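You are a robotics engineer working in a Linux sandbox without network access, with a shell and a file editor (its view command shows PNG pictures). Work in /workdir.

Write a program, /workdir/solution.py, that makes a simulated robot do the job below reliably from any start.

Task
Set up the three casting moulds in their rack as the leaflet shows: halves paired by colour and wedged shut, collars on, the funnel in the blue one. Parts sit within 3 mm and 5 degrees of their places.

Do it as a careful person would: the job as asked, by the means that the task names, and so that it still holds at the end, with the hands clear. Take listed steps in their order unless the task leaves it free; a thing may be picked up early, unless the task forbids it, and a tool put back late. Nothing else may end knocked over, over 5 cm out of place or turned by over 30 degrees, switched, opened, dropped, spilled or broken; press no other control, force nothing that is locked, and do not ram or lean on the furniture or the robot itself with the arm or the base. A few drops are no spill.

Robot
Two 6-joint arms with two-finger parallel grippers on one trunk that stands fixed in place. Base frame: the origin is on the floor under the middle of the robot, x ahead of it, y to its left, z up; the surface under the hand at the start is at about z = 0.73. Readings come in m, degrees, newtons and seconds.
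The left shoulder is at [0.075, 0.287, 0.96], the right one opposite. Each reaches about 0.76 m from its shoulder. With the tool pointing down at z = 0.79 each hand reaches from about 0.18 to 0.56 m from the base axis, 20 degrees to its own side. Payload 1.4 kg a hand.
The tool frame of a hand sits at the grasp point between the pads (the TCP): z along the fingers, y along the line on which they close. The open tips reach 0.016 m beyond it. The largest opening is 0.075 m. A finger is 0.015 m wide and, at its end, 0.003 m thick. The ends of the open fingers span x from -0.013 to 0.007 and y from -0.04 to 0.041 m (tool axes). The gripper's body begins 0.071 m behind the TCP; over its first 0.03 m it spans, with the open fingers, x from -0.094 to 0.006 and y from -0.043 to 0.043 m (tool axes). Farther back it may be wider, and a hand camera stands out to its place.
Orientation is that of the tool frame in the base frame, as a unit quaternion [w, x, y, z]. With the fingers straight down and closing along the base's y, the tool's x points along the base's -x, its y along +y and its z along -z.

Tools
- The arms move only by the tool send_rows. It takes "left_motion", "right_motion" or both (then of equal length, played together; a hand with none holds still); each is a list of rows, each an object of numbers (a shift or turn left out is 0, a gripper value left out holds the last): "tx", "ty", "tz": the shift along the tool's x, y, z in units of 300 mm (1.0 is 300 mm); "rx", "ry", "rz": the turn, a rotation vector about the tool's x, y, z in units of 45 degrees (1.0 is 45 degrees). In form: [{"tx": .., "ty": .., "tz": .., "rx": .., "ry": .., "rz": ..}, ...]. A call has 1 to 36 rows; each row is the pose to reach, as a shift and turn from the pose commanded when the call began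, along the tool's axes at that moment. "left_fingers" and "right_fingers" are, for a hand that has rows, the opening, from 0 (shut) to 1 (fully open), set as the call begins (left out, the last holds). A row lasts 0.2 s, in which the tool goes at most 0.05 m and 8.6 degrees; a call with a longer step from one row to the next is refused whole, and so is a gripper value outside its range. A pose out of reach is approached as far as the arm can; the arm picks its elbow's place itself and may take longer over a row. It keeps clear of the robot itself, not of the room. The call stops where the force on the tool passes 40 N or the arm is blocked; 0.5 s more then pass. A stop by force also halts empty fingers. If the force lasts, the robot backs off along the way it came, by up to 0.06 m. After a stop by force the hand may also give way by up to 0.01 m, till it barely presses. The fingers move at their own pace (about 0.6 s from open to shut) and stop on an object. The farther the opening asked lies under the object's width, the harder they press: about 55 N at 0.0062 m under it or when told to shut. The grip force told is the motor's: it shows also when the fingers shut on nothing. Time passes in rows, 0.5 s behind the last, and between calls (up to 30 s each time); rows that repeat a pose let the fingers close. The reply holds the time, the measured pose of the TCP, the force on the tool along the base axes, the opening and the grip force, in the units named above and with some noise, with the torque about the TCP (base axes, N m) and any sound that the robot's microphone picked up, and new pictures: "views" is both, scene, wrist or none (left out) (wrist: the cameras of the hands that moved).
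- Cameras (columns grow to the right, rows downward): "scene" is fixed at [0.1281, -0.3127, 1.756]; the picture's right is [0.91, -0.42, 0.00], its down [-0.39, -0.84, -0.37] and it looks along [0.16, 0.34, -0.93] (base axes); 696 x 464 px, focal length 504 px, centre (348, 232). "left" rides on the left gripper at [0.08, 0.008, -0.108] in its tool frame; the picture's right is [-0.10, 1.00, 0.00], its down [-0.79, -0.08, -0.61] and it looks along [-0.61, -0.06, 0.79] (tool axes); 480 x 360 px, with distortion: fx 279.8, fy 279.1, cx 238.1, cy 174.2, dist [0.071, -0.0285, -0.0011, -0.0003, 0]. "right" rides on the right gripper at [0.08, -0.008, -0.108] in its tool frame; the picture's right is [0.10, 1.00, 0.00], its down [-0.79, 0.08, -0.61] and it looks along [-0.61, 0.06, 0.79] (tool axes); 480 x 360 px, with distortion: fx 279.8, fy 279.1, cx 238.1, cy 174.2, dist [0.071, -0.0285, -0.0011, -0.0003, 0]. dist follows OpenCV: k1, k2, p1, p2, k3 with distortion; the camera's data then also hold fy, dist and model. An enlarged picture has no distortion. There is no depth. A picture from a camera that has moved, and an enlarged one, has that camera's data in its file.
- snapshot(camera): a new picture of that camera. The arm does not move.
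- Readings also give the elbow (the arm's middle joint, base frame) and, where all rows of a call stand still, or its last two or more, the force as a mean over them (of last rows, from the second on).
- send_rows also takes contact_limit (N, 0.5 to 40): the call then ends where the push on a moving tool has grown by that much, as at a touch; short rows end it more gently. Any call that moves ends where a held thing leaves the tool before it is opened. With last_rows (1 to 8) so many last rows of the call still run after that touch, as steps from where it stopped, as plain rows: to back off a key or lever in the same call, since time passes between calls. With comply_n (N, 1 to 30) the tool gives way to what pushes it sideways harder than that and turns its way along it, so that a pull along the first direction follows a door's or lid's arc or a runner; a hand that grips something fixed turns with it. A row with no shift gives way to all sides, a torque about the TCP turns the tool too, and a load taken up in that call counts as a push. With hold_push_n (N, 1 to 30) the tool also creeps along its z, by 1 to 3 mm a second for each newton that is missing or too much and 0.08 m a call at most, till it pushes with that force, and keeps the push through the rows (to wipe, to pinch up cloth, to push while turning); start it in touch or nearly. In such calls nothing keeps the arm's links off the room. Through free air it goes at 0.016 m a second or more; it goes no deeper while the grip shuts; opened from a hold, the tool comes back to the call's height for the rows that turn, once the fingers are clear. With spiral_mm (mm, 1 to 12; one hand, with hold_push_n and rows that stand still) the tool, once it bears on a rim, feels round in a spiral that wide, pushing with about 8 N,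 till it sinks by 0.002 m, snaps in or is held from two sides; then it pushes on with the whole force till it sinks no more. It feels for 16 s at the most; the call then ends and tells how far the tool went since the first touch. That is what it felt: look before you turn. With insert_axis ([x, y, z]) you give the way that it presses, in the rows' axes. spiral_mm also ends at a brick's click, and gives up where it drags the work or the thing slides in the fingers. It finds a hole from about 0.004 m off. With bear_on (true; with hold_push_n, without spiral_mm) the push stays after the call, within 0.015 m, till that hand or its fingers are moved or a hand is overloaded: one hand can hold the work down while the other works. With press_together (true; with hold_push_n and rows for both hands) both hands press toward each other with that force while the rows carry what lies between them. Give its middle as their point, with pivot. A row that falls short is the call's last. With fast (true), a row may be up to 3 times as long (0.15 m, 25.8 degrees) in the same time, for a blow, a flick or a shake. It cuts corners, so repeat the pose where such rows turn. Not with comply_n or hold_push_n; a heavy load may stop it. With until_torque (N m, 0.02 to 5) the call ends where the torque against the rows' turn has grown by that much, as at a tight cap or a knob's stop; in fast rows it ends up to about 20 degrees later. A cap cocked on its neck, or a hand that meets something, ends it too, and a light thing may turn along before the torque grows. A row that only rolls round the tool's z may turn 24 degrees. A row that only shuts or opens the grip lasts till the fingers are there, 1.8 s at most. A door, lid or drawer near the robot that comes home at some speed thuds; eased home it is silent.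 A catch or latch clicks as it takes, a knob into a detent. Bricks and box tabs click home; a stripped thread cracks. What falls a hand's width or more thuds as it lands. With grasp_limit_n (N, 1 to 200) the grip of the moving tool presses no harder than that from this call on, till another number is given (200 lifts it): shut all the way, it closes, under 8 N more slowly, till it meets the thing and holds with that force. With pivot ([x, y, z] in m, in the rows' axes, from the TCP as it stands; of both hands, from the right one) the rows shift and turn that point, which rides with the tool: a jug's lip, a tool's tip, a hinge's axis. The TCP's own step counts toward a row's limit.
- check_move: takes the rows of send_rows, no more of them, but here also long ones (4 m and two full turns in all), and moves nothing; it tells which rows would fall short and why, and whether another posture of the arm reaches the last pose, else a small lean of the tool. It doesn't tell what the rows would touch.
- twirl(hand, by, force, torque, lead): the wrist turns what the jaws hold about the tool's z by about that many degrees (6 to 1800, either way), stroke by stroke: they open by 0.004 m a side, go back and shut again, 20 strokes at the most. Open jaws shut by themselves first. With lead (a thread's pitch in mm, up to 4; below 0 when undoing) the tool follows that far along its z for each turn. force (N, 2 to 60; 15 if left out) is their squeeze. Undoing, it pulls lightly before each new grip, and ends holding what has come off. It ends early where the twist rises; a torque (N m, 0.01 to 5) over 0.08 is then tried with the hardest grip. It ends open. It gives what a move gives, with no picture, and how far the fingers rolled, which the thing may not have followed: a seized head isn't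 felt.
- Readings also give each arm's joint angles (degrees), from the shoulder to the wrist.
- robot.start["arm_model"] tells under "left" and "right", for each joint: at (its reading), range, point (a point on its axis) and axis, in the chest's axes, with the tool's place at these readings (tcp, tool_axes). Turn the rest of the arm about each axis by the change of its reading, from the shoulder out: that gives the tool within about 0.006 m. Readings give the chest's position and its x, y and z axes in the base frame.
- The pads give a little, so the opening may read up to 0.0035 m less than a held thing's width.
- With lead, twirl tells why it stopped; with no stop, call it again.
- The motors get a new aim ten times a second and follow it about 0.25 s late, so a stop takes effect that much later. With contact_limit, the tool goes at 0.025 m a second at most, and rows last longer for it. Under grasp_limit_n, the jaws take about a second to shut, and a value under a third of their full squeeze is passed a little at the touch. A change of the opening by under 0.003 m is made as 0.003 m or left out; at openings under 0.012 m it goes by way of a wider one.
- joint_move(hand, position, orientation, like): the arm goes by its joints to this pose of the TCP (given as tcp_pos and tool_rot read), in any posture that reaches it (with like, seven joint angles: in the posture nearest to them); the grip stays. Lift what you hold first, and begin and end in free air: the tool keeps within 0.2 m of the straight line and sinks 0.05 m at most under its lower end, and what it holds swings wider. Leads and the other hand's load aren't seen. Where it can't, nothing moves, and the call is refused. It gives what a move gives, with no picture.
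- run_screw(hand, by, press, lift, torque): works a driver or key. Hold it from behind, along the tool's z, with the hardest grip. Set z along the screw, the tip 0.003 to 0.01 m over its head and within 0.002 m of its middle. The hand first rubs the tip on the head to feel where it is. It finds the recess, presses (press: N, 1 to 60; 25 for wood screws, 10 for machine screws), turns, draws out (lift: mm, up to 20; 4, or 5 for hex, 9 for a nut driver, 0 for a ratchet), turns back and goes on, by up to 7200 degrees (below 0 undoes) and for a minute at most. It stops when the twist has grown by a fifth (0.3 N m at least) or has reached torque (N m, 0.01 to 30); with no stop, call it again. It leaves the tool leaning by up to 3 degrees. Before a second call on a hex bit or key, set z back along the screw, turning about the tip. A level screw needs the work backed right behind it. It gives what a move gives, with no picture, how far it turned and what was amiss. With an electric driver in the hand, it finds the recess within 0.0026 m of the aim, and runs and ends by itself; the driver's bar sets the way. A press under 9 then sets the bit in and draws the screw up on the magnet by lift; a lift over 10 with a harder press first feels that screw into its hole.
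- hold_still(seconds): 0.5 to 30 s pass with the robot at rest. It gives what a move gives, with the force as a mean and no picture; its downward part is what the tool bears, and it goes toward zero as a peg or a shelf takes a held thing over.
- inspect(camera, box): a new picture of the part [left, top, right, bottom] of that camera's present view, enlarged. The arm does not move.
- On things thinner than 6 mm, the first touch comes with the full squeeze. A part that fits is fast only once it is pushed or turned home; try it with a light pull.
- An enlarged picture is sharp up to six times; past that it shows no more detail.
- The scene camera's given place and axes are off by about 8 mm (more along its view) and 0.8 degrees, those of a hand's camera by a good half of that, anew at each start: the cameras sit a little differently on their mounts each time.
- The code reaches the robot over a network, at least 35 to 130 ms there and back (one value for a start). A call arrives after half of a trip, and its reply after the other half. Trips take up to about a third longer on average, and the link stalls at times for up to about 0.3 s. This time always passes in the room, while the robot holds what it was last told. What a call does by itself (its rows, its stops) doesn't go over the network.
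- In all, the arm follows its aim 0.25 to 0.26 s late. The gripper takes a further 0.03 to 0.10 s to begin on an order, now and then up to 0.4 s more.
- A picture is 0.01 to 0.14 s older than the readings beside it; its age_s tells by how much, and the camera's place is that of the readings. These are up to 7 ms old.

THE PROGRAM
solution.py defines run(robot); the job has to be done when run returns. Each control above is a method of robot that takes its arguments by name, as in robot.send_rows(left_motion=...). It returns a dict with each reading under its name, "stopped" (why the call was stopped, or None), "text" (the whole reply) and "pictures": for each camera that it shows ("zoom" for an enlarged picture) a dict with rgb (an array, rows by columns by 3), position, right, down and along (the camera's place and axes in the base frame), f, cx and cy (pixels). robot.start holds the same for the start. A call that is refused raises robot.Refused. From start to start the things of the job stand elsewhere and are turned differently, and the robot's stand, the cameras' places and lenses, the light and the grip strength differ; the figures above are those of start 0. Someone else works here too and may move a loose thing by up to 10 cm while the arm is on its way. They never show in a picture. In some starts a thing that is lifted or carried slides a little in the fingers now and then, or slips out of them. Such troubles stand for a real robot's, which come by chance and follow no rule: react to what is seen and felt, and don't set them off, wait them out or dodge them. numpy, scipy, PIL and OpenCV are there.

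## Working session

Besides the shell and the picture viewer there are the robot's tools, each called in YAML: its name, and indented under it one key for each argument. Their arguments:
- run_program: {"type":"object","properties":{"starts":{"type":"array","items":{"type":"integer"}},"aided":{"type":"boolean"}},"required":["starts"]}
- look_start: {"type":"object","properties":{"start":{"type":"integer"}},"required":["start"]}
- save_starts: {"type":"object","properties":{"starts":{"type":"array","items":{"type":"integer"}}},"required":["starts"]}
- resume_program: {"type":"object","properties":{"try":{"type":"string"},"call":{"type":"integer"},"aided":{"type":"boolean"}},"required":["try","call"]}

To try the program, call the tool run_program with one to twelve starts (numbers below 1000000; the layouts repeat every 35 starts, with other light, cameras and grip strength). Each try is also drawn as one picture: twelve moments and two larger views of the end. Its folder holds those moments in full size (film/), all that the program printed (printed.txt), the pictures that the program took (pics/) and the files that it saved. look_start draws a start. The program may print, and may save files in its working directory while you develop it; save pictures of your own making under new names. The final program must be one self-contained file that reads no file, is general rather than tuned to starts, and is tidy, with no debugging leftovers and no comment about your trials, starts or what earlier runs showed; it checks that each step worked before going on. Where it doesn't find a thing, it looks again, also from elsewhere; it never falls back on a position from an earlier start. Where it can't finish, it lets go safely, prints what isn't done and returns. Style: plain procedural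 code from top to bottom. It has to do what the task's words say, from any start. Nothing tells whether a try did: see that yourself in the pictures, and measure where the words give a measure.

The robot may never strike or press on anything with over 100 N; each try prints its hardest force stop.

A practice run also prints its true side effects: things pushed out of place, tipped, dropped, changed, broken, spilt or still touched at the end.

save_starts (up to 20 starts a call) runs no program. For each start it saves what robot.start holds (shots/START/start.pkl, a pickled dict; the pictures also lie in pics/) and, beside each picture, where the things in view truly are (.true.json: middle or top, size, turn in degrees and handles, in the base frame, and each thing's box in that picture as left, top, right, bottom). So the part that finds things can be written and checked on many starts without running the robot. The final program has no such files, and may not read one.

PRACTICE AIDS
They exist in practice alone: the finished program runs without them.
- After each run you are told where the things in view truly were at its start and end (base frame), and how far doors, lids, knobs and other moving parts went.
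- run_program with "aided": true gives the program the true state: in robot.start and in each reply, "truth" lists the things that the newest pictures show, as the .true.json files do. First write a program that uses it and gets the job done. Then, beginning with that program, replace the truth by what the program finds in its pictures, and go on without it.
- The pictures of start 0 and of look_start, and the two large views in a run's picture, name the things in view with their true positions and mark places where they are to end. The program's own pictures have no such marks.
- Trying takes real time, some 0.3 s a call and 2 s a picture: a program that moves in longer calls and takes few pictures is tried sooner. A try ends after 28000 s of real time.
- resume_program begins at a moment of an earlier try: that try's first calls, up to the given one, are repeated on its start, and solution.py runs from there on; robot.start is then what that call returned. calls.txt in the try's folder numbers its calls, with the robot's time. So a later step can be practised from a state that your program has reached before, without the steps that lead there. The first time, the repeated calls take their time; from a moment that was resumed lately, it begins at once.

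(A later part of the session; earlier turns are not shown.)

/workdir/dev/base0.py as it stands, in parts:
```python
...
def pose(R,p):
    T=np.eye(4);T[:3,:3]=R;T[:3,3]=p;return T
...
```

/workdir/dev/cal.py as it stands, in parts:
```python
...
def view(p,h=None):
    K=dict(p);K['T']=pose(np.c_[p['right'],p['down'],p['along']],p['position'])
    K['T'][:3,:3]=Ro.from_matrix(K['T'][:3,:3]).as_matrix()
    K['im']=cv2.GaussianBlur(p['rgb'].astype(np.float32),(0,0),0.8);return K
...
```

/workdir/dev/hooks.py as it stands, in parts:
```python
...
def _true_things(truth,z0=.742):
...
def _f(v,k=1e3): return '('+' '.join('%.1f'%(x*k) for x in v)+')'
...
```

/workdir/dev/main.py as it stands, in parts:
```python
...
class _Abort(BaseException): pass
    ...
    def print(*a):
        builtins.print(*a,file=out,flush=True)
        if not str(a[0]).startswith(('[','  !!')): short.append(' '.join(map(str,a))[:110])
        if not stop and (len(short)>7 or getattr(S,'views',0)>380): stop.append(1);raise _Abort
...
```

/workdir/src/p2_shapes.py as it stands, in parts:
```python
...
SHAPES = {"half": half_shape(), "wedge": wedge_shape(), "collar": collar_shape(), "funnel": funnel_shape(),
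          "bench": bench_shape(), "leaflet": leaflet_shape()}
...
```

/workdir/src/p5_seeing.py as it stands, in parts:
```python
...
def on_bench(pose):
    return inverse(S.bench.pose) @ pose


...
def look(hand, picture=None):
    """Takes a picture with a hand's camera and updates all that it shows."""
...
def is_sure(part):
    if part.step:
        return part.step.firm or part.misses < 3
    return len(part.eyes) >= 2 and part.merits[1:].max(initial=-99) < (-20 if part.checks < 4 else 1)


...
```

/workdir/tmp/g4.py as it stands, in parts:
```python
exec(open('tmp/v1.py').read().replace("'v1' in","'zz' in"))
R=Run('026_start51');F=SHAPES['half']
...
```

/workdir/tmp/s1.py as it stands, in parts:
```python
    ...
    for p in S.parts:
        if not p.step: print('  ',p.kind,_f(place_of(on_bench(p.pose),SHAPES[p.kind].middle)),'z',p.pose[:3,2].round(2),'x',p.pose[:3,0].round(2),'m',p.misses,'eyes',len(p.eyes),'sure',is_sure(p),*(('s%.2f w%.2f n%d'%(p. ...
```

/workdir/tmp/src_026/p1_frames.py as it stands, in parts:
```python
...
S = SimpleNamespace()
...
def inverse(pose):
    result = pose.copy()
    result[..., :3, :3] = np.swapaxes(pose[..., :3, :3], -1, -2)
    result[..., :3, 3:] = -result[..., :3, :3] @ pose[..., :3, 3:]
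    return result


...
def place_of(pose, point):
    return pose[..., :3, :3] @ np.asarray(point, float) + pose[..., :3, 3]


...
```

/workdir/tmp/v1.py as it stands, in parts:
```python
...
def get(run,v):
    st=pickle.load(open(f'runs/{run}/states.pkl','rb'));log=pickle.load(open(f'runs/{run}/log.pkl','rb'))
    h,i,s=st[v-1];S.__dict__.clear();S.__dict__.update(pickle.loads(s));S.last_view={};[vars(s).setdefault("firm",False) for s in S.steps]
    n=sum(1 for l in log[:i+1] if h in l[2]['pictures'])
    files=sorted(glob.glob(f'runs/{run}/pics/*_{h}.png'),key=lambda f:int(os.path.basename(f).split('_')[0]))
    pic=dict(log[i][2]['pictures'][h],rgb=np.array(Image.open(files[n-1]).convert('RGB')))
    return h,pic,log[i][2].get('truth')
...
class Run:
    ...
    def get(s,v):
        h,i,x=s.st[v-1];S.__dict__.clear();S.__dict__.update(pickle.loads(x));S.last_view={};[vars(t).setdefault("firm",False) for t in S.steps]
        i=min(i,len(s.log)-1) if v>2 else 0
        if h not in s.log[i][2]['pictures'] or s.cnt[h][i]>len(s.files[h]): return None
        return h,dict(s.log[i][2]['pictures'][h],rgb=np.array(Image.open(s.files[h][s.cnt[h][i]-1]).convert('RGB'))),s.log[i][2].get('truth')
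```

run_program:
  starts: [86,95,104,88,99,79,81,82,83,98]
  aided: true

```text
start 86: the program ran to its end; ended at 922 s after 575 calls; force stops 0; side effects: none; picture: runs/027_start86/film.png
truly, at the start (base frame, m): blue-striped mould half middle [0.356, 0.574, 0.784], turned -94.0 degrees; blue-striped mould half middle [0.355, -0.176, 0.784], turned -14.0 degrees; wooden wedge middle [0.224, 0.326, 0.746], turned 98.0 degrees; pouring collar middle [0.297, 0.511, 0.755], turned 105.0 degrees; green-striped mould half middle [0.265, 0.582, 0.784], turned -89.0 degrees; green-striped mould half middle [0.247, -0.109, 0.784], turned 113.0 degrees; wooden wedge middle [0.206, 0.18, 0.777], turned -90.0 degrees; pouring collar middle [0.298, 0.402, 0.755], turned 86.0 degrees; yellow-striped mould half middle [0.41, 0.449, 0.784], turned 112.0 degrees; yellow-striped mould half middle [0.472, 0.224, 0.784], turned -63.0 degrees; wooden wedge middle [0.206, 0.105, 0.777], turned -90.0 degrees; pouring collar middle [0.267, 0.038, 0.755], turned 114.0 degrees; slip funnel middle [0.25, -0.185, 0.773], turned -90.0 degrees; casting rack middle [0.369, 0.18, 0.777], turned -90.0 degrees; casting mould board middle [0.325, 0.18, 0.748], turned -90.0 degrees; casting mould leaflet middle [0.632, 0.27, 0.863], turned -89.0 degrees
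truly, at the end (base frame, m): blue-striped mould half middle [0.388, 0.28, 0.804], turned -90.0 degrees; blue-striped mould half middle [0.363, 0.28, 0.804], turned 90.0 degrees; wooden wedge middle [0.227, 0.382, 0.746], turned 104.0 degrees; pouring collar middle [0.375, 0.28, 0.852], turned 158.0 degrees; green-striped mould half middle [0.388, 0.18, 0.804], turned -90.0 degrees; green-striped mould half middle [0.363, 0.18, 0.804], turned 90.0 degrees; wooden wedge middle [0.338, 0.18, 0.8], turned -90.0 degrees; pouring collar middle [0.375, 0.18, 0.852], turned 133.0 degrees; yellow-striped mould half middle [0.362, 0.08, 0.804], turned 90.0 degrees; yellow-striped mould half middle [0.388, 0.081, 0.804], turned -90.0 degrees; wooden wedge middle [0.338, 0.28, 0.8], turned -90.0 degrees; pouring collar middle [0.267, 0.038, 0.755], turned 114.0 degrees; slip funnel middle [0.376, 0.28, 0.875], turned 8.0 degrees
Not done: wedge of the yellow mould, collar of the yellow mould
cpu 236 views 182 troubles 0

start 95: the program ran to its end; ended at 1062 s after 676 calls; force stops 0; side effects: none; picture: runs/027_start95/film.png
truly, at the start (base frame, m): blue-striped mould half middle [0.435, 0.402, 0.784], turned 10.0 degrees; blue-striped mould half middle [0.387, -0.217, 0.784], turned -164.0 degrees; wooden wedge middle [0.267, 0.208, 0.746], turned 99.0 degrees; pouring collar middle [0.251, 0.437, 0.755], turned 15.0 degrees; green-striped mould half middle [0.478, 0.226, 0.784], turned 91.0 degrees; green-striped mould half middle [0.332, -0.147, 0.784], turned 48.0 degrees; wooden wedge middle [0.206, 0.08, 0.777], turned -90.0 degrees; pouring collar middle [0.255, 0.3, 0.755], turned -90.0 degrees; yellow-striped mould half middle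 [0.404, 0.293, 0.784], turned -177.0 degrees; yellow-striped mould half middle [0.446, -0.143, 0.784], turned -19.0 degrees; wooden wedge middle [0.242, 0.016, 0.746], turned 0.0 degrees; pouring collar middle [0.264, -0.222, 0.755], turned 87.0 degrees; slip funnel middle [0.35, -0.299, 0.772], turned -89.0 degrees; casting rack middle [0.369, 0.08, 0.777], turned -90.0 degrees; casting mould board middle [0.325, 0.08, 0.748], turned -90.0 degrees; casting mould leaflet middle [0.641, 0.156, 0.863], turned -82.0 degrees
truly, at the end (base frame, m): blue-striped mould half middle [0.363, 0.18, 0.804], turned 90.0 degrees; blue-striped mould half middle [0.388, 0.181, 0.804], turned -90.0 degrees; wooden wedge middle [0.338, -0.02, 0.8], turned -90.0 degrees; pouring collar middle [0.376, 0.181, 0.852], turned 6.0 degrees; green-striped mould half middle [0.388, 0.08, 0.804], turned -90.0 degrees; green-striped mould half middle [0.363, 0.08, 0.804], turned 90.0 degrees; wooden wedge middle [0.338, 0.181, 0.801], turned -90.0 degrees; pouring collar middle [0.376, 0.08, 0.852], turned 32.0 degrees; yellow-striped mould half middle [0.363, -0.02, 0.804], turned 90.0 degrees; yellow-striped mould half middle [0.388, -0.021, 0.804], turned -90.0 degrees; wooden wedge middle [0.338, 0.081, 0.8], turned -90.0 degrees; pouring collar middle [0.376, -0.021, 0.852], turned 107.0 degrees; slip funnel middle [0.376, 0.181, 0.875], turned -97.0 degrees
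All three moulds are set up.
cpu 209 views 207 troubles 0

start 104: the program ran to its end; ended at 872 s after 533 calls; force stops 0; side effects: none; picture: runs/027_start104/film.png
truly, at the start (base frame, m): blue-striped mould half middle [0.546, 0.573, 0.784], turned 71.0 degrees; blue-striped mould half middle [0.506, 0.033, 0.784], turned 140.0 degrees; wooden wedge middle [0.341, 0.423, 0.746], turned -91.0 degrees; pouring collar middle [0.389, 0.667, 0.755], turned 101.0 degrees; green-striped mould half middle [0.461, 0.655, 0.784], turned 96.0 degrees; green-striped mould half middle [0.444, -0.103, 0.784], turned -79.0 degrees; wooden wedge middle [0.306, 0.28, 0.777], turned -90.0 degrees; pouring collar middle [0.355, 0.5, 0.755], turned -90.0 degrees; yellow-striped mould half middle [0.441, 0.554, 0.784], turned 157.0 degrees; yellow-striped mould half middle [0.431, 0.081, 0.784], turned -4.0 degrees; wooden wedge middle [0.306, 0.205, 0.777], turned -90.0 degrees; pouring collar middle [0.353, 0.066, 0.755], turned 81.0 degrees; slip funnel middle [0.352, -0.037, 0.772], turned -116.0 degrees; casting mould board middle [0.425, 0.28, 0.748], turned -90.0 degrees; casting rack middle [0.469, 0.28, 0.777], turned -90.0 degrees
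truly, at the end (base frame, m): blue-striped mould half middle [0.463, 0.38, 0.804], turned 90.0 degrees; blue-striped mould half middle [0.488, 0.379, 0.804], turned -90.0 degrees; wooden wedge middle [0.438, 0.179, 0.801], turned -90.0 degrees; pouring collar middle [0.475, 0.18, 0.852], turned 30.0 degrees; green-striped mould half middle [0.463, 0.28, 0.804], turned 90.0 degrees; green-striped mould half middle [0.488, 0.28, 0.804], turned -90.0 degrees; wooden wedge middle [0.438, 0.28, 0.8], turned -90.0 degrees; pouring collar middle [0.476, 0.38, 0.852], turned 35.0 degrees; yellow-striped mould half middle [0.463, 0.18, 0.804], turned 90.0 degrees; yellow-striped mould half middle [0.488, 0.18, 0.804], turned -90.0 degrees; wooden wedge middle [0.438, 0.38, 0.8], turned -90.0 degrees; pouring collar middle [0.476, 0.28, 0.852], turned 113.0 degrees; slip funnel middle [0.476, 0.38, 0.875], turned -144.0 degrees
All three moulds are set up.
cpu 182 views 155 troubles 0

start 88: the program ran to its end; ended at 1222 s after 745 calls; force stops 0; side effects: none; picture: runs/027_start88/film.png
truly, at the start (base frame, m): blue-striped mould half middle [0.463, 0.034, 0.784], turned 33.0 degrees; blue-striped mould half middle [0.275, -0.342, 0.784], turned 60.0 degrees; wooden wedge middle [0.522, 0.08, 0.746], turned 35.0 degrees; pouring collar middle [0.751, 0.274, 0.755], turned -32.0 degrees; green-striped mould half middle [0.798, 0.174, 0.784], turned -74.0 degrees; green-striped mould half middle [0.421, -0.427, 0.745], turned -150.0 degrees; wooden wedge middle [0.414, 0.052, 0.777], turned -135.0 degrees; pouring collar middle [0.634, 0.157, 0.755], turned -21.0 degrees; yellow-striped mould half middle [0.712, 0.07, 0.784], turned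 86.0 degrees; yellow-striped mould half middle [0.546, -0.18, 0.784], turned 43.0 degrees; wooden wedge middle [0.361, -0.001, 0.777], turned -135.0 degrees; pouring collar middle [0.327, -0.12, 0.755], turned -116.0 degrees; slip funnel middle [0.245, -0.262, 0.772], turned 159.0 degrees; casting rack middle [0.53, -0.063, 0.777], turned -135.0 degrees; casting mould board middle [0.499, -0.032, 0.748], turned -135.0 degrees
truly, at the end (base frame, m): blue-striped mould half middle [0.596, 0.011, 0.804], turned 45.0 degrees; blue-striped mould half middle [0.613, -0.006, 0.804], turned -135.0 degrees; wooden wedge middle [0.436, -0.114, 0.799], turned -135.0 degrees; pouring collar middle [0.463, -0.139, 0.852], turned -104.0 degrees; green-striped mould half middle [0.525, -0.06, 0.804], turned 45.0 degrees; green-striped mould half middle [0.543, -0.077, 0.804], turned -135.0 degrees; wooden wedge middle [0.579, 0.03, 0.8], turned -135.0 degrees; pouring collar middle [0.534, -0.069, 0.852], turned -67.0 degrees; yellow-striped mould half middle [0.455, -0.13, 0.804], turned 45.0 degrees; yellow-striped mould half middle [0.472, -0.148, 0.804], turned -135.0 degrees; wooden wedge middle [0.506, -0.043, 0.8], turned -135.0 degrees; pouring collar middle [0.604, 0.003, 0.852], turned -95.0 degrees; slip funnel middle [0.604, 0.003, 0.875], turned -138.0 degrees
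wedge of the yellow mould: not in its place
All three moulds are set up.
cpu 209 views 237 troubles 1

start 99: the program ran to its end; ended at 839 s after 505 calls; force stops 0; side effects: none; picture: runs/027_start99/film.png
truly, at the start (base frame, m): blue-striped mould half middle [0.545, 0.596, 0.784], turned 156.0 degrees; blue-striped mould half middle [0.475, 0.073, 0.784], turned -110.0 degrees; wooden wedge middle [0.306, 0.355, 0.777], turned -90.0 degrees; pouring collar middle [0.401, 0.666, 0.755], turned -133.0 degrees; green-striped mould half middle [0.561, 0.399, 0.784], turned -102.0 degrees; green-striped mould half middle [0.546, -0.057, 0.784], turned -156.0 degrees; wooden wedge middle [0.306, 0.28, 0.777], turned -90.0 degrees; pouring collar middle [0.38, 0.523, 0.755], turned -99.0 degrees; yellow-striped mould half middle [0.517, 0.529, 0.784], turned -177.0 degrees; yellow-striped mould half middle [0.461, -0.111, 0.784], turned -78.0 degrees; wooden wedge middle [0.306, 0.205, 0.777], turned -90.0 degrees; pouring collar middle [0.338, 0.109, 0.755], turned -114.0 degrees; slip funnel middle [0.361, -0.044, 0.772], turned -134.0 degrees; casting mould board middle [0.425, 0.28, 0.748], turned -90.0 degrees; casting rack middle [0.469, 0.28, 0.777], turned -90.0 degrees
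truly, at the end (base frame, m): blue-striped mould half middle [0.463, 0.38, 0.804], turned 90.0 degrees; blue-striped mould half middle [0.488, 0.379, 0.804], turned -90.0 degrees; wooden wedge middle [0.438, 0.278, 0.8], turned -90.0 degrees; pouring collar middle [0.476, 0.18, 0.852], turned -69.0 degrees; green-striped mould half middle [0.463, 0.28, 0.804], turned 90.0 degrees; green-striped mould half middle [0.488, 0.279, 0.804], turned -90.0 degrees; wooden wedge middle [0.438, 0.18, 0.8], turned -90.0 degrees; pouring collar middle [0.475, 0.379, 0.852], turned 42.0 degrees; yellow-striped mould half middle [0.463, 0.181, 0.804], turned 90.0 degrees; yellow-striped mould half middle [0.488, 0.18, 0.804], turned -90.0 degrees; wooden wedge middle [0.438, 0.38, 0.801], turned -90.0 degrees; pouring collar middle [0.476, 0.28, 0.852], turned 121.0 degrees; slip funnel middle [0.476, 0.379, 0.875], turned -152.0 degrees
All three moulds are set up.
cpu 182 views 153 troubles 0

start 79: the program ran to its end; ended at 917 s after 534 calls; force stops 0; side effects: none; picture: runs/027_start79/film.png
truly, at the start (base frame, m): blue-striped mould half middle [0.38, 0.368, 0.784], turned -116.0 degrees; blue-striped mould half middle [0.411, -0.272, 0.784], turned -59.0 degrees; wooden wedge middle [0.206, 0.155, 0.777], turned -90.0 degrees; pouring collar middle [0.29, 0.415, 0.755], turned -17.0 degrees; green-striped mould half middle [0.26, 0.165, 0.784], turned -173.0 degrees; green-striped mould half middle [0.362, -0.121, 0.784], turned -168.0 degrees; wooden wedge middle [0.206, 0.08, 0.777], turned -90.0 degrees; pouring collar middle [0.262, 0.26, 0.755], turned -78.0 degrees; yellow-striped mould half middle [0.477, 0.367, 0.784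], turned -19.0 degrees; yellow-striped mould half middle [0.243, -0.055, 0.784], turned -20.0 degrees; wooden wedge middle [0.206, 0.005, 0.777], turned -90.0 degrees; pouring collar middle [0.277, -0.13, 0.755], turned 163.0 degrees; slip funnel middle [0.251, -0.247, 0.772], turned -126.0 degrees; casting rack middle [0.369, 0.08, 0.777], turned -90.0 degrees; casting mould board middle [0.325, 0.08, 0.748], turned -90.0 degrees; casting mould leaflet middle [0.652, 0.087, 0.863], turned -83.0 degrees
truly, at the end (base frame, m): blue-striped mould half middle [0.388, 0.18, 0.804], turned -90.0 degrees; blue-striped mould half middle [0.363, 0.18, 0.804], turned 90.0 degrees; wooden wedge middle [0.338, 0.08, 0.801], turned -90.0 degrees; pouring collar middle [0.376, 0.079, 0.852], turned 88.0 degrees; green-striped mould half middle [0.388, 0.079, 0.804], turned -90.0 degrees; green-striped mould half middle [0.363, 0.079, 0.804], turned 90.0 degrees; wooden wedge middle [0.338, -0.021, 0.8], turned -90.0 degrees; pouring collar middle [0.376, 0.18, 0.852], turned 56.0 degrees; yellow-striped mould half middle [0.388, -0.02, 0.804], turned -90.0 degrees; yellow-striped mould half middle [0.363, -0.02, 0.804], turned 90.0 degrees; wooden wedge middle [0.338, 0.18, 0.8], turned -90.0 degrees; pouring collar middle [0.376, -0.02, 0.852], turned 138.0 degrees; slip funnel middle [0.376, 0.18, 0.875], turned -34.0 degrees
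All three moulds are set up.
cpu 188 views 158 troubles 0

start 81: the program ran to its end; ended at 1171 s after 673 calls; force stops 0; side effects: none; picture: runs/027_start81/film.png
truly, at the start (base frame, m): blue-striped mould half middle [0.281, 0.391, 0.784], turned 24.0 degrees; blue-striped mould half middle [0.325, -0.072, 0.784], turned 118.0 degrees; wooden wedge middle [0.206, 0.205, 0.777], turned -90.0 degrees; pouring collar middle [0.275, 0.488, 0.755], turned 92.0 degrees; green-striped mould half middle [0.341, 0.501, 0.784], turned 71.0 degrees; green-striped mould half middle [0.447, -0.165, 0.784], turned -4.0 degrees; wooden wedge middle [0.206, 0.13, 0.777], turned -90.0 degrees; pouring collar middle [0.266, 0.299, 0.755], turned -64.0 degrees; yellow-striped mould half middle [0.266, 0.219, 0.784], turned 88.0 degrees; yellow-striped mould half middle [0.474, -0.095, 0.784], turned 96.0 degrees; wooden wedge middle [0.206, 0.055, 0.777], turned -90.0 degrees; pouring collar middle [0.255, -0.11, 0.755], turned -90.0 degrees; slip funnel middle [0.33, -0.253, 0.772], turned -85.0 degrees; casting rack middle [0.369, 0.13, 0.777], turned -90.0 degrees; casting mould board middle [0.325, 0.13, 0.748], turned -90.0 degrees; casting mould leaflet middle [0.648, 0.091, 0.863], turned -90.0 degrees
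truly, at the end (base frame, m): blue-striped mould half middle [0.363, 0.229, 0.804], turned 90.0 degrees; blue-striped mould half middle [0.388, 0.229, 0.804], turned -90.0 degrees; wooden wedge middle [0.338, 0.031, 0.799], turned -90.0 degrees; pouring collar middle [0.375, 0.129, 0.852], turned -24.0 degrees; green-striped mould half middle [0.363, 0.129, 0.804], turned 90.0 degrees; green-striped mould half middle [0.388, 0.129, 0.804], turned -90.0 degrees; wooden wedge middle [0.338, 0.13, 0.8], turned -90.0 degrees; pouring collar middle [0.375, 0.229, 0.852], turned -60.0 degrees; yellow-striped mould half middle [0.388, 0.031, 0.804], turned -90.0 degrees; yellow-striped mould half middle [0.363, 0.03, 0.804], turned 90.0 degrees; wooden wedge middle [0.338, 0.229, 0.8], turned -90.0 degrees; pouring collar middle [0.375, 0.031, 0.852], turned -133.0 degrees; slip funnel middle [0.376, 0.229, 0.875], turned -28.0 degrees
front half of the green mould: the left arm stopped short (stopped in row 7 (left hand): the held thing left t
All three moulds are set up.
cpu 253 views 208 troubles 2

start 82: the program ran to its end; ended at 852 s after 527 calls; force stops 0; side effects: none; picture: runs/027_start82/film.png
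truly, at the start (base frame, m): blue-striped mould half middle [0.266, 0.199, 0.784], turned -13.0 degrees; blue-striped mould half middle [0.449, -0.203, 0.784], turned -62.0 degrees; wooden wedge middle [0.206, 0.205, 0.777], turned -90.0 degrees; pouring collar middle [0.293, 0.442, 0.755], turned 98.0 degrees; green-striped mould half middle [0.324, 0.538, 0.784], turned -78.0 degrees; green-striped mould half middle [0.342, -0.191, 0.784], turned -180.0 degrees; wooden wedge middle [0.206, 0.13, 0.777], turned -90.0 degrees; pouring collar middle [0.263, 0.269, 0.755], turned 3.0 degrees; yellow-striped mould half middle [0.368, 0.388, 0.784], turned 58.0 degrees; yellow-striped mould half middle [0.373, -0.115, 0.784], turned -161.0 degrees; wooden wedge middle [0.206, 0.055, 0.777], turned -90.0 degrees; pouring collar middle [0.299, -0.082, 0.755], turned 142.0 degrees; slip funnel middle [0.268, -0.182, 0.772], turned 174.0 degrees; casting rack middle [0.369, 0.13, 0.777], turned -90.0 degrees; casting mould board middle [0.325, 0.13, 0.748], turned -90.0 degrees; casting mould leaflet middle [0.64, 0.179, 0.863], turned -100.0 degrees
truly, at the end (base frame, m): blue-striped mould half middle [0.363, 0.23, 0.804], turned 90.0 degrees; blue-striped mould half middle [0.388, 0.23, 0.804], turned -90.0 degrees; wooden wedge middle [0.338, 0.03, 0.801], turned -90.0 degrees; pouring collar middle [0.376, 0.23, 0.852], turned 90.0 degrees; green-striped mould half middle [0.388, 0.131, 0.804], turned -90.0 degrees; green-striped mould half middle [0.363, 0.13, 0.804], turned 90.0 degrees; wooden wedge middle [0.338, 0.131, 0.8], turned -90.0 degrees; pouring collar middle [0.375, 0.13, 0.852], turned 120.0 degrees; yellow-striped mould half middle [0.363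, 0.031, 0.804], turned 90.0 degrees; yellow-striped mould half middle [0.388, 0.031, 0.804], turned -90.0 degrees; wooden wedge middle [0.338, 0.231, 0.8], turned -90.0 degrees; pouring collar middle [0.376, 0.031, 0.852], turned 110.0 degrees; slip funnel middle [0.376, 0.23, 0.875], turned -125.0 degrees
wedge of the green mould: the left arm stopped short (stopped in row 5 (left hand): the held thing left the to
All three moulds are set up.
cpu 176 views 157 troubles 1

start 83: the program ran to its end; ended at 830 s after 519 calls; force stops 0; side effects: none; picture: runs/027_start83/film.png
truly, at the start (base frame, m): blue-striped mould half middle [0.272, 0.259, 0.784], turned 117.0 degrees; blue-striped mould half middle [0.344, -0.134, 0.784], turned 121.0 degrees; wooden wedge middle [0.206, 0.205, 0.777], turned -90.0 degrees; pouring collar middle [0.302, 0.499, 0.755], turned -113.0 degrees; green-striped mould half middle [0.407, 0.523, 0.784], turned 157.0 degrees; green-striped mould half middle [0.482, 0.068, 0.784], turned -89.0 degrees; wooden wedge middle [0.206, 0.13, 0.777], turned -90.0 degrees; pouring collar middle [0.271, 0.353, 0.755], turned 83.0 degrees; yellow-striped mould half middle [0.357, 0.372, 0.784], turned 178.0 degrees; yellow-striped mould half middle [0.413, -0.236, 0.784], turned 73.0 degrees; wooden wedge middle [0.206, 0.055, 0.777], turned -90.0 degrees; pouring collar middle [0.35, -0.066, 0.755], turned -1.0 degrees; slip funnel middle [0.329, -0.249, 0.772], turned 24.0 degrees; casting rack middle [0.369, 0.13, 0.777], turned -90.0 degrees; casting mould board middle [0.325, 0.13, 0.748], turned -90.0 degrees; casting mould leaflet middle [0.654, 0.107, 0.863], turned -92.0 degrees
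truly, at the end (base frame, m): blue-striped mould half middle [0.363, 0.23, 0.804], turned 90.0 degrees; blue-striped mould half middle [0.388, 0.23, 0.804], turned -90.0 degrees; wooden wedge middle [0.338, 0.131, 0.8], turned -90.0 degrees; pouring collar middle [0.376, 0.23, 0.852], turned 80.0 degrees; green-striped mould half middle [0.363, 0.13, 0.804], turned 90.0 degrees; green-striped mould half middle [0.388, 0.13, 0.804], turned -90.0 degrees; wooden wedge middle [0.338, 0.03, 0.8], turned -90.0 degrees; pouring collar middle [0.376, 0.129, 0.852], turned -124.0 degrees; yellow-striped mould half middle [0.388, 0.03, 0.804], turned -90.0 degrees; yellow-striped mould half middle [0.363, 0.03, 0.804], turned 90.0 degrees; wooden wedge middle [0.338, 0.23, 0.801], turned -90.0 degrees; pouring collar middle [0.376, 0.03, 0.852], turned -18.0 degrees; slip funnel middle [0.377, 0.23, 0.875], turned 90.0 degrees
All three moulds are set up.
cpu 182 views 159 troubles 0

start 98: the program ran to its end; ended at 838 s after 516 calls; force stops 0; side effects: none; picture: runs/027_start98/film.png
truly, at the start (base frame, m): blue-striped mould half middle [0.331, 0.371, 0.784], turned 131.0 degrees; blue-striped mould half middle [0.437, -0.207, 0.784], turned -141.0 degrees; wooden wedge middle [0.206, 0.155, 0.777], turned -90.0 degrees; pouring collar middle [0.236, 0.396, 0.755], turned 0.0 degrees; green-striped mould half middle [0.56, 0.374, 0.759], turned 149.0 degrees; green-striped mould half middle [0.364, -0.314, 0.784], turned 57.0 degrees; wooden wedge middle [0.206, 0.08, 0.777], turned -90.0 degrees; pouring collar middle [0.238, 0.221, 0.755], turned -87.0 degrees; yellow-striped mould half middle [0.473, 0.07, 0.784], turned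 117.0 degrees; yellow-striped mould half middle [0.426, -0.126, 0.784], turned -35.0 degrees; wooden wedge middle [0.206, 0.005, 0.777], turned -90.0 degrees; pouring collar middle [0.244, -0.098, 0.755], turned 46.0 degrees; slip funnel middle [0.287, -0.305, 0.772], turned -78.0 degrees; casting rack middle [0.369, 0.08, 0.777], turned -90.0 degrees; casting mould board middle [0.325, 0.08, 0.748], turned -90.0 degrees; casting mould leaflet middle [0.641, 0.089, 0.863], turned -88.0 degrees
truly, at the end (base frame, m): blue-striped mould half middle [0.363, 0.181, 0.804], turned 90.0 degrees; blue-striped mould half middle [0.388, 0.181, 0.804], turned -90.0 degrees; wooden wedge middle [0.338, -0.02, 0.799], turned -90.0 degrees; pouring collar middle [0.375, 0.18, 0.852], turned -75.0 degrees; green-striped mould half middle [0.388, 0.081, 0.804], turned -90.0 degrees; green-striped mould half middle [0.363, 0.08, 0.804], turned 90.0 degrees; wooden wedge middle [0.338, 0.18, 0.801], turned -90.0 degrees; pouring collar middle [0.375, 0.08, 0.852], turned 38.0 degrees; yellow-striped mould half middle [0.363, -0.02, 0.804], turned 90.0 degrees; yellow-striped mould half middle [0.388, -0.021, 0.804], turned -90.0 degrees; wooden wedge middle [0.338, 0.081, 0.8], turned -90.0 degrees; slip funnel middle [0.375, 0.179, 0.875], turned -75.0 degrees
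All three moulds are set up.
cpu 155 views 158 troubles 0
```

```bash
cd /workdir; grep -n "wedge\|DRAG\|pressed\|no way\|Not" runs/027_start86/dbg.txt | cut -c1-200 | tail -60; grep -n "collar" runs/027_start98/dbg.txt | cut -c1-200
```

```text
62:[213 v67] wedge blue left final cost 1.9 from (-152.8 -76.9 0.2) w40 tilt 0>0
71:[245 v77]   CHECK wedge b (-0.5 -0.9 2.4) (0.5 -0.1 0.0) e0.40 u0.57 s0.89 n44 TRUE (-0.5 -1.0 0.0) 0
72:[251 v78]   pressed 4 res (-3.0 0.8 -1.5) F [-0.4, -0.1, 3.9]
73:[252 v78]   pressed 8 res (-3.0 0.7 0.3) F [0.7, -0.7, 7.9]
74:[253 v78]   pressed 14 res (-3.6 1.1 0.2) F [-1.6, -0.4, 10.3]
75:[254 v78]   pressed 20 res (-3.3 1.2 -0.2) F [1.2, -2.3, 15.8]
76:[259 v79]   CHECK wedge b (-0.6 -0.8 -1.3) (0.3 0.0 0.0) e0.31 u0.85 s0.82 n48 TRUE (-0.5 0.0 -2.0) 0
77:[261 v80]   CHECK wedge b (-0.6 -0.8 -1.3) (0.3 0.0 0.0) e0.31 u0.85 UNSEEN m0 TRUE (-0.5 0.0 -2.0) 0
78:[263 v81]   CHECK wedge b (-0.6 -0.8 -1.3) (0.3 0.0 0.0) e0.31 u0.85 UNSEEN m0 TRUE (-0.5 0.0 -2.0) 0
79:[265 v82]   CHECK wedge b (-0.7 -0.9 -1.5) (0.3 0.1 0.1) e0.38 u0.79 s0.77 n48 TRUE (-0.5 0.0 -2.0) 0
80:[265 v82] wedge green left final cost 2.0 from (-152.8 -0.2 0.2) w40 tilt 0>0
88:[294 v91]   CHECK wedge g (-0.3 -0.8 3.3) (0.5 -0.2 -0.1) e0.35 u0.80 s0.51 n54 TRUE (-0.5 0.0 1.0) 1
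89:[296 v92]   CHECK wedge g (-1.2 -1.2 3.6) (-0.3 -0.8 0.2) e0.56 u0.47 s0.75 n48 TRUE (-0.5 0.0 1.0) 1
90:[298 v93]   CHECK wedge g (-1.0 -1.2 3.3) (-0.3 -0.7 0.2) e0.54 u0.43 s0.58 n60 TRUE (-0.5 0.0 1.0) 1
91:[304 v94]   pressed 4 res (-2.1 0.4 -1.2) F [-3.7, 1.2, 3.8]
92:[305 v94]   pressed 8 res (-1.7 0.0 -0.1) F [-0.6, 1.5, 8.9]
93:[306 v94]   pressed 14 res (-2.4 -0.1 -0.3) F [-2.7, 1.9, 11.6]
94:[307 v94]   pressed 20 res (-2.8 -0.9 -0.3) F [-1.6, 1.4, 16.6]
95:[312 v95]   CHECK wedge g (-0.2 -1.9 -0.3) (-0.9 -0.1 0.1) e0.69 u0.88 s0.68 n65 TRUE (-0.5 0.0 -2.0) 1
96:[314 v96]   CHECK wedge g (-0.2 -1.2 -0.8) (0.3 -0.2 -0.2) e0.43 u0.43 s0.78 n48 TRUE (-0.5 0.0 -2.0) 1
97:[314 v96] wedge DRAG cost  left (0.0 0.0 0.0) (0.0 60.0 0.0)
98:[321 v97]   pressed 1.1438484070712684 res (-0.6 -1.9 1.1) F [-1.4, -1.7, 2.0]
99:[322 v97]   pressed 1.7628703225796016 res (0.4 0.3 0.6) F [-1.6, -2.1, 2.3]
100:[323 v97]   pressed 1.722637413079653 res (2.6 4.2 -0.0) F [-0.7, -2.0, 0.1]
101:[324 v97]   pressed 0.2725088168356038 res (2.5 4.8 -1.5) F [-0.9, -1.4, 1.1]
102:[333 v100] wedge DRAG cost  left (0.0 90.0 0.0) (80.0 120.0 0.0)
103:[340 v101]   pressed 0.5335600530776974 res (-2.7 -4.6 0.5) F [-1.3, -1.5, 2.2]
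104:[341 v101]   pressed 0.9497314193431805 res (-2.9 -2.6 0.4) F [-1.8, -2.4, 2.4]
105:[342 v101]   pressed 0.5557626786852898 res (-1.7 -1.8 -0.4) F [-0.5, -2.3, 1.0]
106:[343 v101]   pressed -0.7293262021053071 res (-0.8 0.8 -1.3) F [-2.2, -2.2, 1.9]
107:[344 v101]   pressed -2.8794437181005605 res (0.4 2.1 -2.2) F [-0.7, -1.9, 1.7]
108:[345 v101]   pressed -5.005608072644052 res (0.3 0.2 -2.1) F [-1.3, -2.0, 0.6]
109:[346 v101]   pressed -6.314798660890797 res (2.8 1.6 -1.3) F [-3.6, -1.2, -0.1]
110:[347 v101]   pressed -8.517048179670915 res (2.4 2.7 -2.2) F [-1.6, -1.3, 1.4]
111:[348 v101]   pressed -10.691559754224865 res (3.4 2.0 -2.2) F [-1.8, -1.1, 1.1]
112:[349 v101]   pressed -13.055033886541722 res (4.3 0.9 -2.4) F [-2.1, -1.0, 1.4]
113:[350 v101]   pressed -13.227195276581893 res (-3.2 -3.0 -0.2) F [-3.4, -1.8, 4.6]
114:[351 v101]   pressed -13.151318733294781 res (-8.4 -6.7 0.1) F [-2.9, -0.9, 3.8]
115:[362 v105] wedge DRAG cost  left (-20.0 120.0 0.0) (-20.0 120.0 0.0)
116:[369 v106]   pressed 0.7007414688856572 res (-4.5 -1.2 0.7) F [-0.8, -2.2, 1.3]
117:[370 v106]   pressed 0.4514287095073177 res (-1.4 -0.4 -0.2) F [0.7, -0.2, 0.8]
118:[371 v106]   pressed -0.5194145578085729 res (-0.9 1.2 -1.0) F [-1.2, -1.9, 0.9]
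119:[372 v106]   pressed -1.3118569443908434 res (0.4 2.7 -0.8) F [0.1, -0.2, 0.0]
120:[373 v106]   pressed -2.8369168679396317 res (0.6 2.5 -1.5) F [-1.8, -2.5, 1.7]
121:[374 v106]   pressed -4.259497958597369 res (-1.0 3.5 -1.4) F [-0.7, -1.8, 1.6]
122:[375 v106]   pressed -5.156406531870439 res (-1.5 1.6 -0.9) F [-0.4, -2.0, 1.1]
123:[376 v106]   pressed -6.785612535773589 res (-1.1 2.0 -1.6) F [-1.5, -2.3, 0.4]
124:[377 v106]   pressed -8.06108525165583 res (0.2 3.0 -1.3) F [-2.0, -2.9, 1.5]
125:[394 v113] wedge yellow left VIA (29.8 -76.7 111.9) cost 15.8 from (-176.6 193.1 6.9) w40 tilt 15>15
126:[401 v116] wedge yellow left VIA (29.8 -76.7 111.9) cost 15.9 from (-178.7 192.4 7.6) w40 tilt 15>15
127:[410 v120] wedge yellow left VIA (29.8 -76.7 111.9) cost 15.9 from (-179.0 192.8 7.4) w40 tilt 15>15
128:[421 v125] wedge yellow left VIA (29.8 -76.7 111.9) cost 15.7 from (-177.0 193.0 7.3) w40 tilt 15>15
129:[430 v129] wedge yellow left VIA (29.8 -76.7 111.9) cost 15.9 from (-178.2 192.0 7.4) w40 tilt 15>15
130:[437 v132] wedge yellow left VIA (29.8 -76.7 111.9) cost 15.9 from (-178.6 193.0 7.6) w40 tilt 15>15
131:[448 v137] wedge yellow left VIA (29.8 -76.7 111.9) cost 15.9 from (-178.3 193.2 7.3) w40 tilt 15>15
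132:[457 v141] wedge yellow left VIA (29.8 -76.7 111.9) cost 15.8 from (-177.2 193.3 7.0) w40 tilt 15>15
133:[466 v145] wedge yellow left VIA (29.8 -76.7 111.9) cost 15.8 from (-177.2 192.9 7.3) w40 tilt 15>15
134:[477 v150] wedge yellow left VIA (29.8 -76.7 111.9) cost 15.8 from (-176.9 193.4 7.3) w40 tilt 15>15
167:Not done: wedge of the yellow mould, collar of the yellow mould
131:[411 v128] collar blue left final cost 1.2 from (-135.0 318.5 0.5) w39 tilt 6>6
137:[435 v135]   CHECK collar b (-0.5 0.4 -0.0) (-0.2 -0.1 -0.0) e0.23 u0.70 s0.79 n67 TRUE (-0.5 1.0 -0.0) 0
138:[435 v135] collar green left final cost 1.2 from (-130.8 141.7 0.7) w39 tilt 18>18
144:[459 v142]   CHECK collar g (-0.7 -0.3 -0.2) (0.1 -0.2 0.0) e0.26 u0.72 s0.89 n61 TRUE (-0.5 0.0 -0.0) 0
145:[459 v142] collar yellow right final cost 1.1 from (-125.1 -179.7 1.2) w39 tilt 18>18
151:[485 v149]   CHECK collar y (-0.2 -0.3 0.1) (0.1 -0.1 0.0) e0.13 u0.70 s0.91 n62 TRUE (-0.5 0.0 -0.0) 0
159:[510 v156]   CHECK collar b (-0.4 0.7 0.4) (0.4 -0.1 0.0) e0.27 u0.83 s0.64 n48 TRUE (-0.5 -0.0 -0.0) 0
160:[512 v157]   CHECK collar b (-0.4 0.7 0.4) (0.4 -0.1 -0.0) e0.27 u0.83 UNSEEN m1 TRUE (-0.5 -0.0 -0.0) 0
161:[514 v158]   CHECK collar b (0.1 0.5 0.2) (0.0 -0.0 0.0) e0.18 u0.67 s0.68 n41 TRUE (-0.5 -0.0 -0.0) 0
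162:[514 v158]   CHECK collar g (-0.1 -0.6 -0.2) (0.1 0.1 0.0) e0.20 u0.45 s0.89 n79 TRUE (-0.5 0.0 -0.0) 0
163:[514 v158]   CHECK collar y (-0.2 -0.3 0.1) (0.1 -0.1 0.0) e0.13 u0.83 UNSEEN m0 TRUE (-0.5 0.0 -0.0) 0
```

View /workdir/runs/027_start98/film.png

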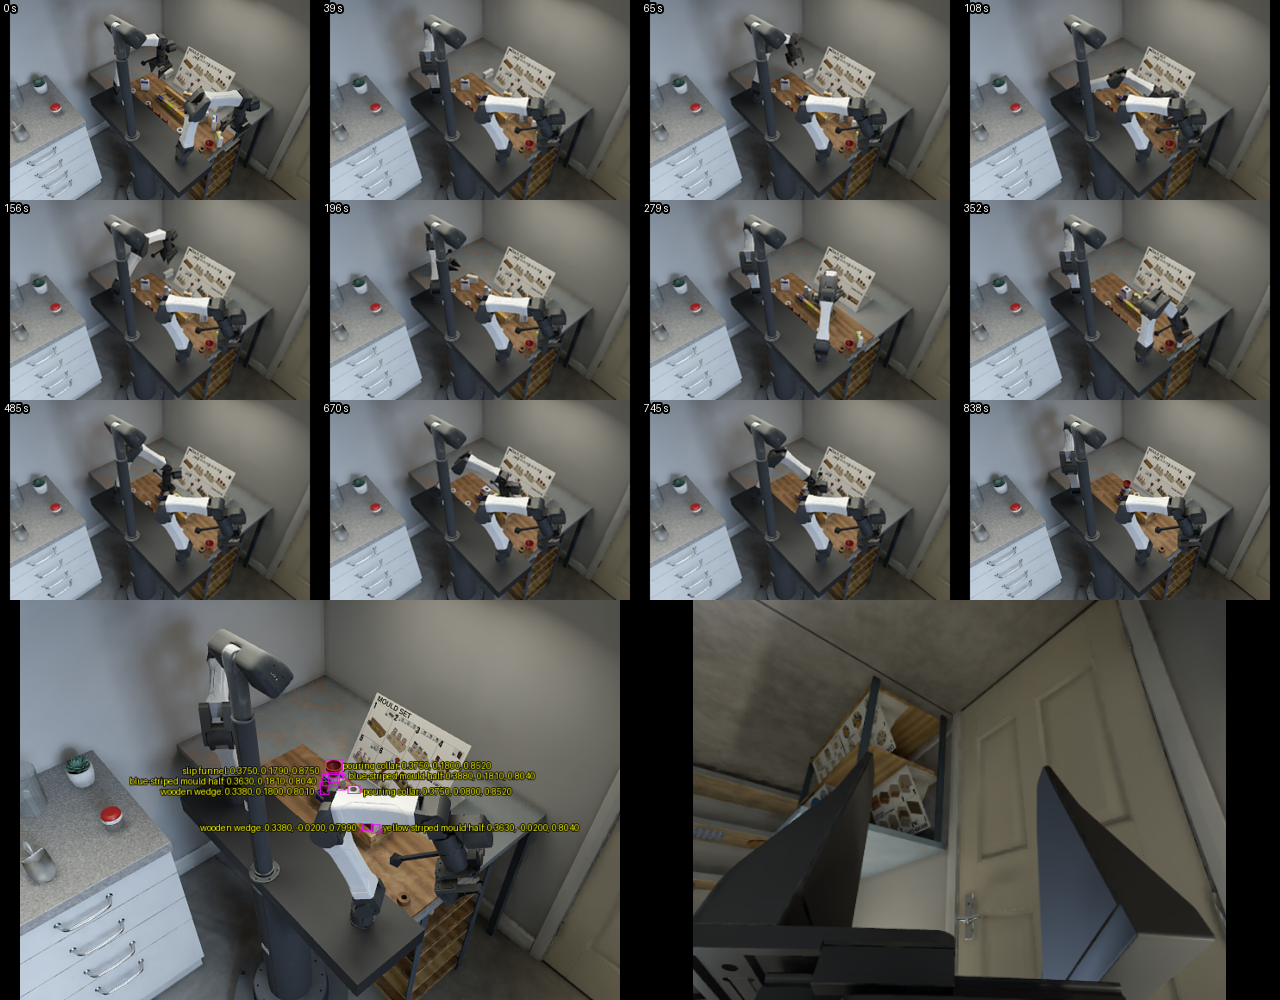

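```bash
cd /workdir && python tmp/v1.py 027_start86 97 98 101 102 106 107 113 114 115; python - <<'E'
exec(open('tmp/v1.py').read().replace("'v1' in","'zz' in"))
R=Run('027_start86')
for v in list(range(96,121)):
    g=R.get(v);view=look(g[0],g[1]);
    t=[t for t in _true_things(g[2] or []) if t.kind=='wedge' and t.centre[2]<.76]
    print('v',v,g[0],*[('T',_f(place_of(inverse(R.B),x.centre)),x.yaw,x.tilt) for x in t],end=' ')
    for p in S.parts:
        if not p.step and p.kind=='wedge': print('  ',_f(place_of(on_bench(p.pose),SHAPES[p.kind].middle)),'z',p.pose[:3,2].round(2),'x',p.pose[:3,0].round(2),'m',p.misses,'eyes',len(p.eyes),is_sure(p),*(('s%.2f w%.2f n%d'%(p.fit.score,p.fit.weakest,p.fit.count),) if p.seen_in==view.number else ()),end='')
    print()
E
```

```text
v 96 left ('T', '(-145.0 146.0 4.0)', 98.0, 81)    (-145.6 145.1 4.4) z [0.98 0.14 0.15] x [-0.14 -0.03  0.99] m 0 eyes 7 True
v 97 left ('T', '(-145.0 146.0 4.0)', 98.0, 81)    (-145.2 145.1 4.5) z [0.98 0.14 0.15] x [-0.15 -0.03  0.99] m 0 eyes 7 True s0.85 w0.82 n98
v 98 left ('T', '(-141.0 164.0 4.0)', 102.0, 81)    (-143.1 163.3 8.9) z [0.98 0.21 0.  ] x [ 0.  0. -1.] m 0 eyes 1 False s0.93 w0.84 n56
v 99 left ('T', '(-141.0 164.0 4.0)', 102.0, 81)    (-142.6 163.2 3.5) z [0.97 0.2  0.16] x [-0.15 -0.03  0.99] m 0 eyes 2 False s0.70 w0.56 n103
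v 100 left ('T', '(-141.0 164.0 4.0)', 102.0, 81)    (-142.6 163.1 3.7) z [0.97 0.2  0.16] x [-0.15 -0.03  0.99] m 0 eyes 2 True s0.83 w0.76 n120
v 101 left ('T', '(-141.0 164.0 4.0)', 102.0, 81)    (-141.7 163.7 3.9) z [0.97 0.21 0.16] x [-0.15 -0.03  0.99] m 0 eyes 3 True s0.92 w0.87 n101
v 102 left ('T', '(-141.0 187.0 4.0)', 103.0, 81) 
v 103 left ('T', '(-141.0 187.0 4.0)', 103.0, 81)    (-143.7 186.8 9.0) z [0.97 0.23 0.  ] x [ 0.  0. -1.] m 0 eyes 1 False s0.98 w0.88 n24
v 104 left ('T', '(-141.0 187.0 4.0)', 103.0, 81)    (-142.4 186.5 3.6) z [0.96 0.22 0.15] x [-0.15 -0.04  0.99] m 0 eyes 2 False s0.77 w0.72 n120
v 105 left ('T', '(-141.0 187.0 4.0)', 103.0, 81)    (-142.8 186.3 3.7) z [0.96 0.22 0.15] x [-0.15 -0.04  0.99] m 0 eyes 2 True s0.81 w0.74 n120
v 106 left ('T', '(-141.0 187.0 4.0)', 103.0, 81)    (-142.6 186.8 3.8) z [0.96 0.22 0.15] x [-0.15 -0.04  0.99] m 0 eyes 3 True s0.82 w0.75 n84
v 107 left ('T', '(-142.0 202.0 4.0)', 104.0, 81) 
v 108 left ('T', '(-142.0 202.0 4.0)', 104.0, 81) 
v 109 left ('T', '(-142.0 202.0 4.0)', 104.0, 81)    (-142.7 202.0 3.5) z [0.95 0.25 0.16] x [-0.15 -0.04  0.99] m 0 eyes 1 False s0.91 w0.78 n72
v 110 left ('T', '(-142.0 202.0 4.0)', 104.0, 81)    (-143.3 202.6 3.6) z [0.95 0.25 0.16] x [-0.15 -0.04  0.99] m 0 eyes 2 False s0.81 w0.55 n84
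v 111 left ('T', '(-142.0 202.0 4.0)', 104.0, 81)    (-142.7 202.2 3.5) z [0.95 0.25 0.16] x [-0.15 -0.04  0.99] m 0 eyes 3 False s0.74 w0.57 n82
v 112 left ('T', '(-142.0 202.0 4.0)', 104.0, 81)    (-142.1 202.5 3.5) z [0.96 0.25 0.15] x [-0.15 -0.04  0.99] m 0 eyes 4 False s0.91 w0.84 n67
v 113 left ('T', '(-142.0 202.0 4.0)', 104.0, 81)    (-141.8 202.1 3.4) z [0.96 0.25 0.15] x [-0.15 -0.04  0.99] m 0 eyes 4 True s0.82 w0.70 n79
v 114 left ('T', '(-142.0 202.0 4.0)', 104.0, 81)    (-145.1 201.7 9.2) z [0.97 0.25 0.  ] x [ 0.  0. -1.] m 0 eyes 1 False s0.87 w0.83 n52
v 115 left ('T', '(-142.0 202.0 4.0)', 104.0, 81)    (-143.6 201.3 3.8) z [0.96 0.25 0.15] x [-0.15 -0.04  0.99] m 0 eyes 2 False s0.86 w0.78 n120
v 116 left ('T', '(-142.0 202.0 4.0)', 104.0, 81)    (-143.8 201.1 4.0) z [0.96 0.24 0.15] x [-0.15 -0.04  0.99] m 0 eyes 2 True s0.84 w0.76 n120
v 117 left ('T', '(-142.0 202.0 4.0)', 104.0, 81)    (-145.1 201.5 9.2) z [0.97 0.25 0.  ] x [ 0.  0. -1.] m 0 eyes 1 False s0.88 w0.83 n54
v 118 left ('T', '(-142.0 202.0 4.0)', 104.0, 81)    (-144.0 202.2 3.7) z [0.96 0.25 0.16] x [-0.15 -0.04  0.99] m 0 eyes 2 False s0.76 w0.74 n84
v 119 left ('T', '(-142.0 202.0 4.0)', 104.0, 81)    (-144.0 202.1 3.8) z [0.96 0.25 0.16] x [-0.15 -0.04  0.99] m 0 eyes 3 False s0.84 w0.71 n120
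v 120 left ('T', '(-142.0 202.0 4.0)', 104.0, 81)    (-144.1 201.6 3.9) z [0.96 0.25 0.15] x [-0.15 -0.04  0.99] m 0 eyes 3 True s0.84 w0.72 n120
```

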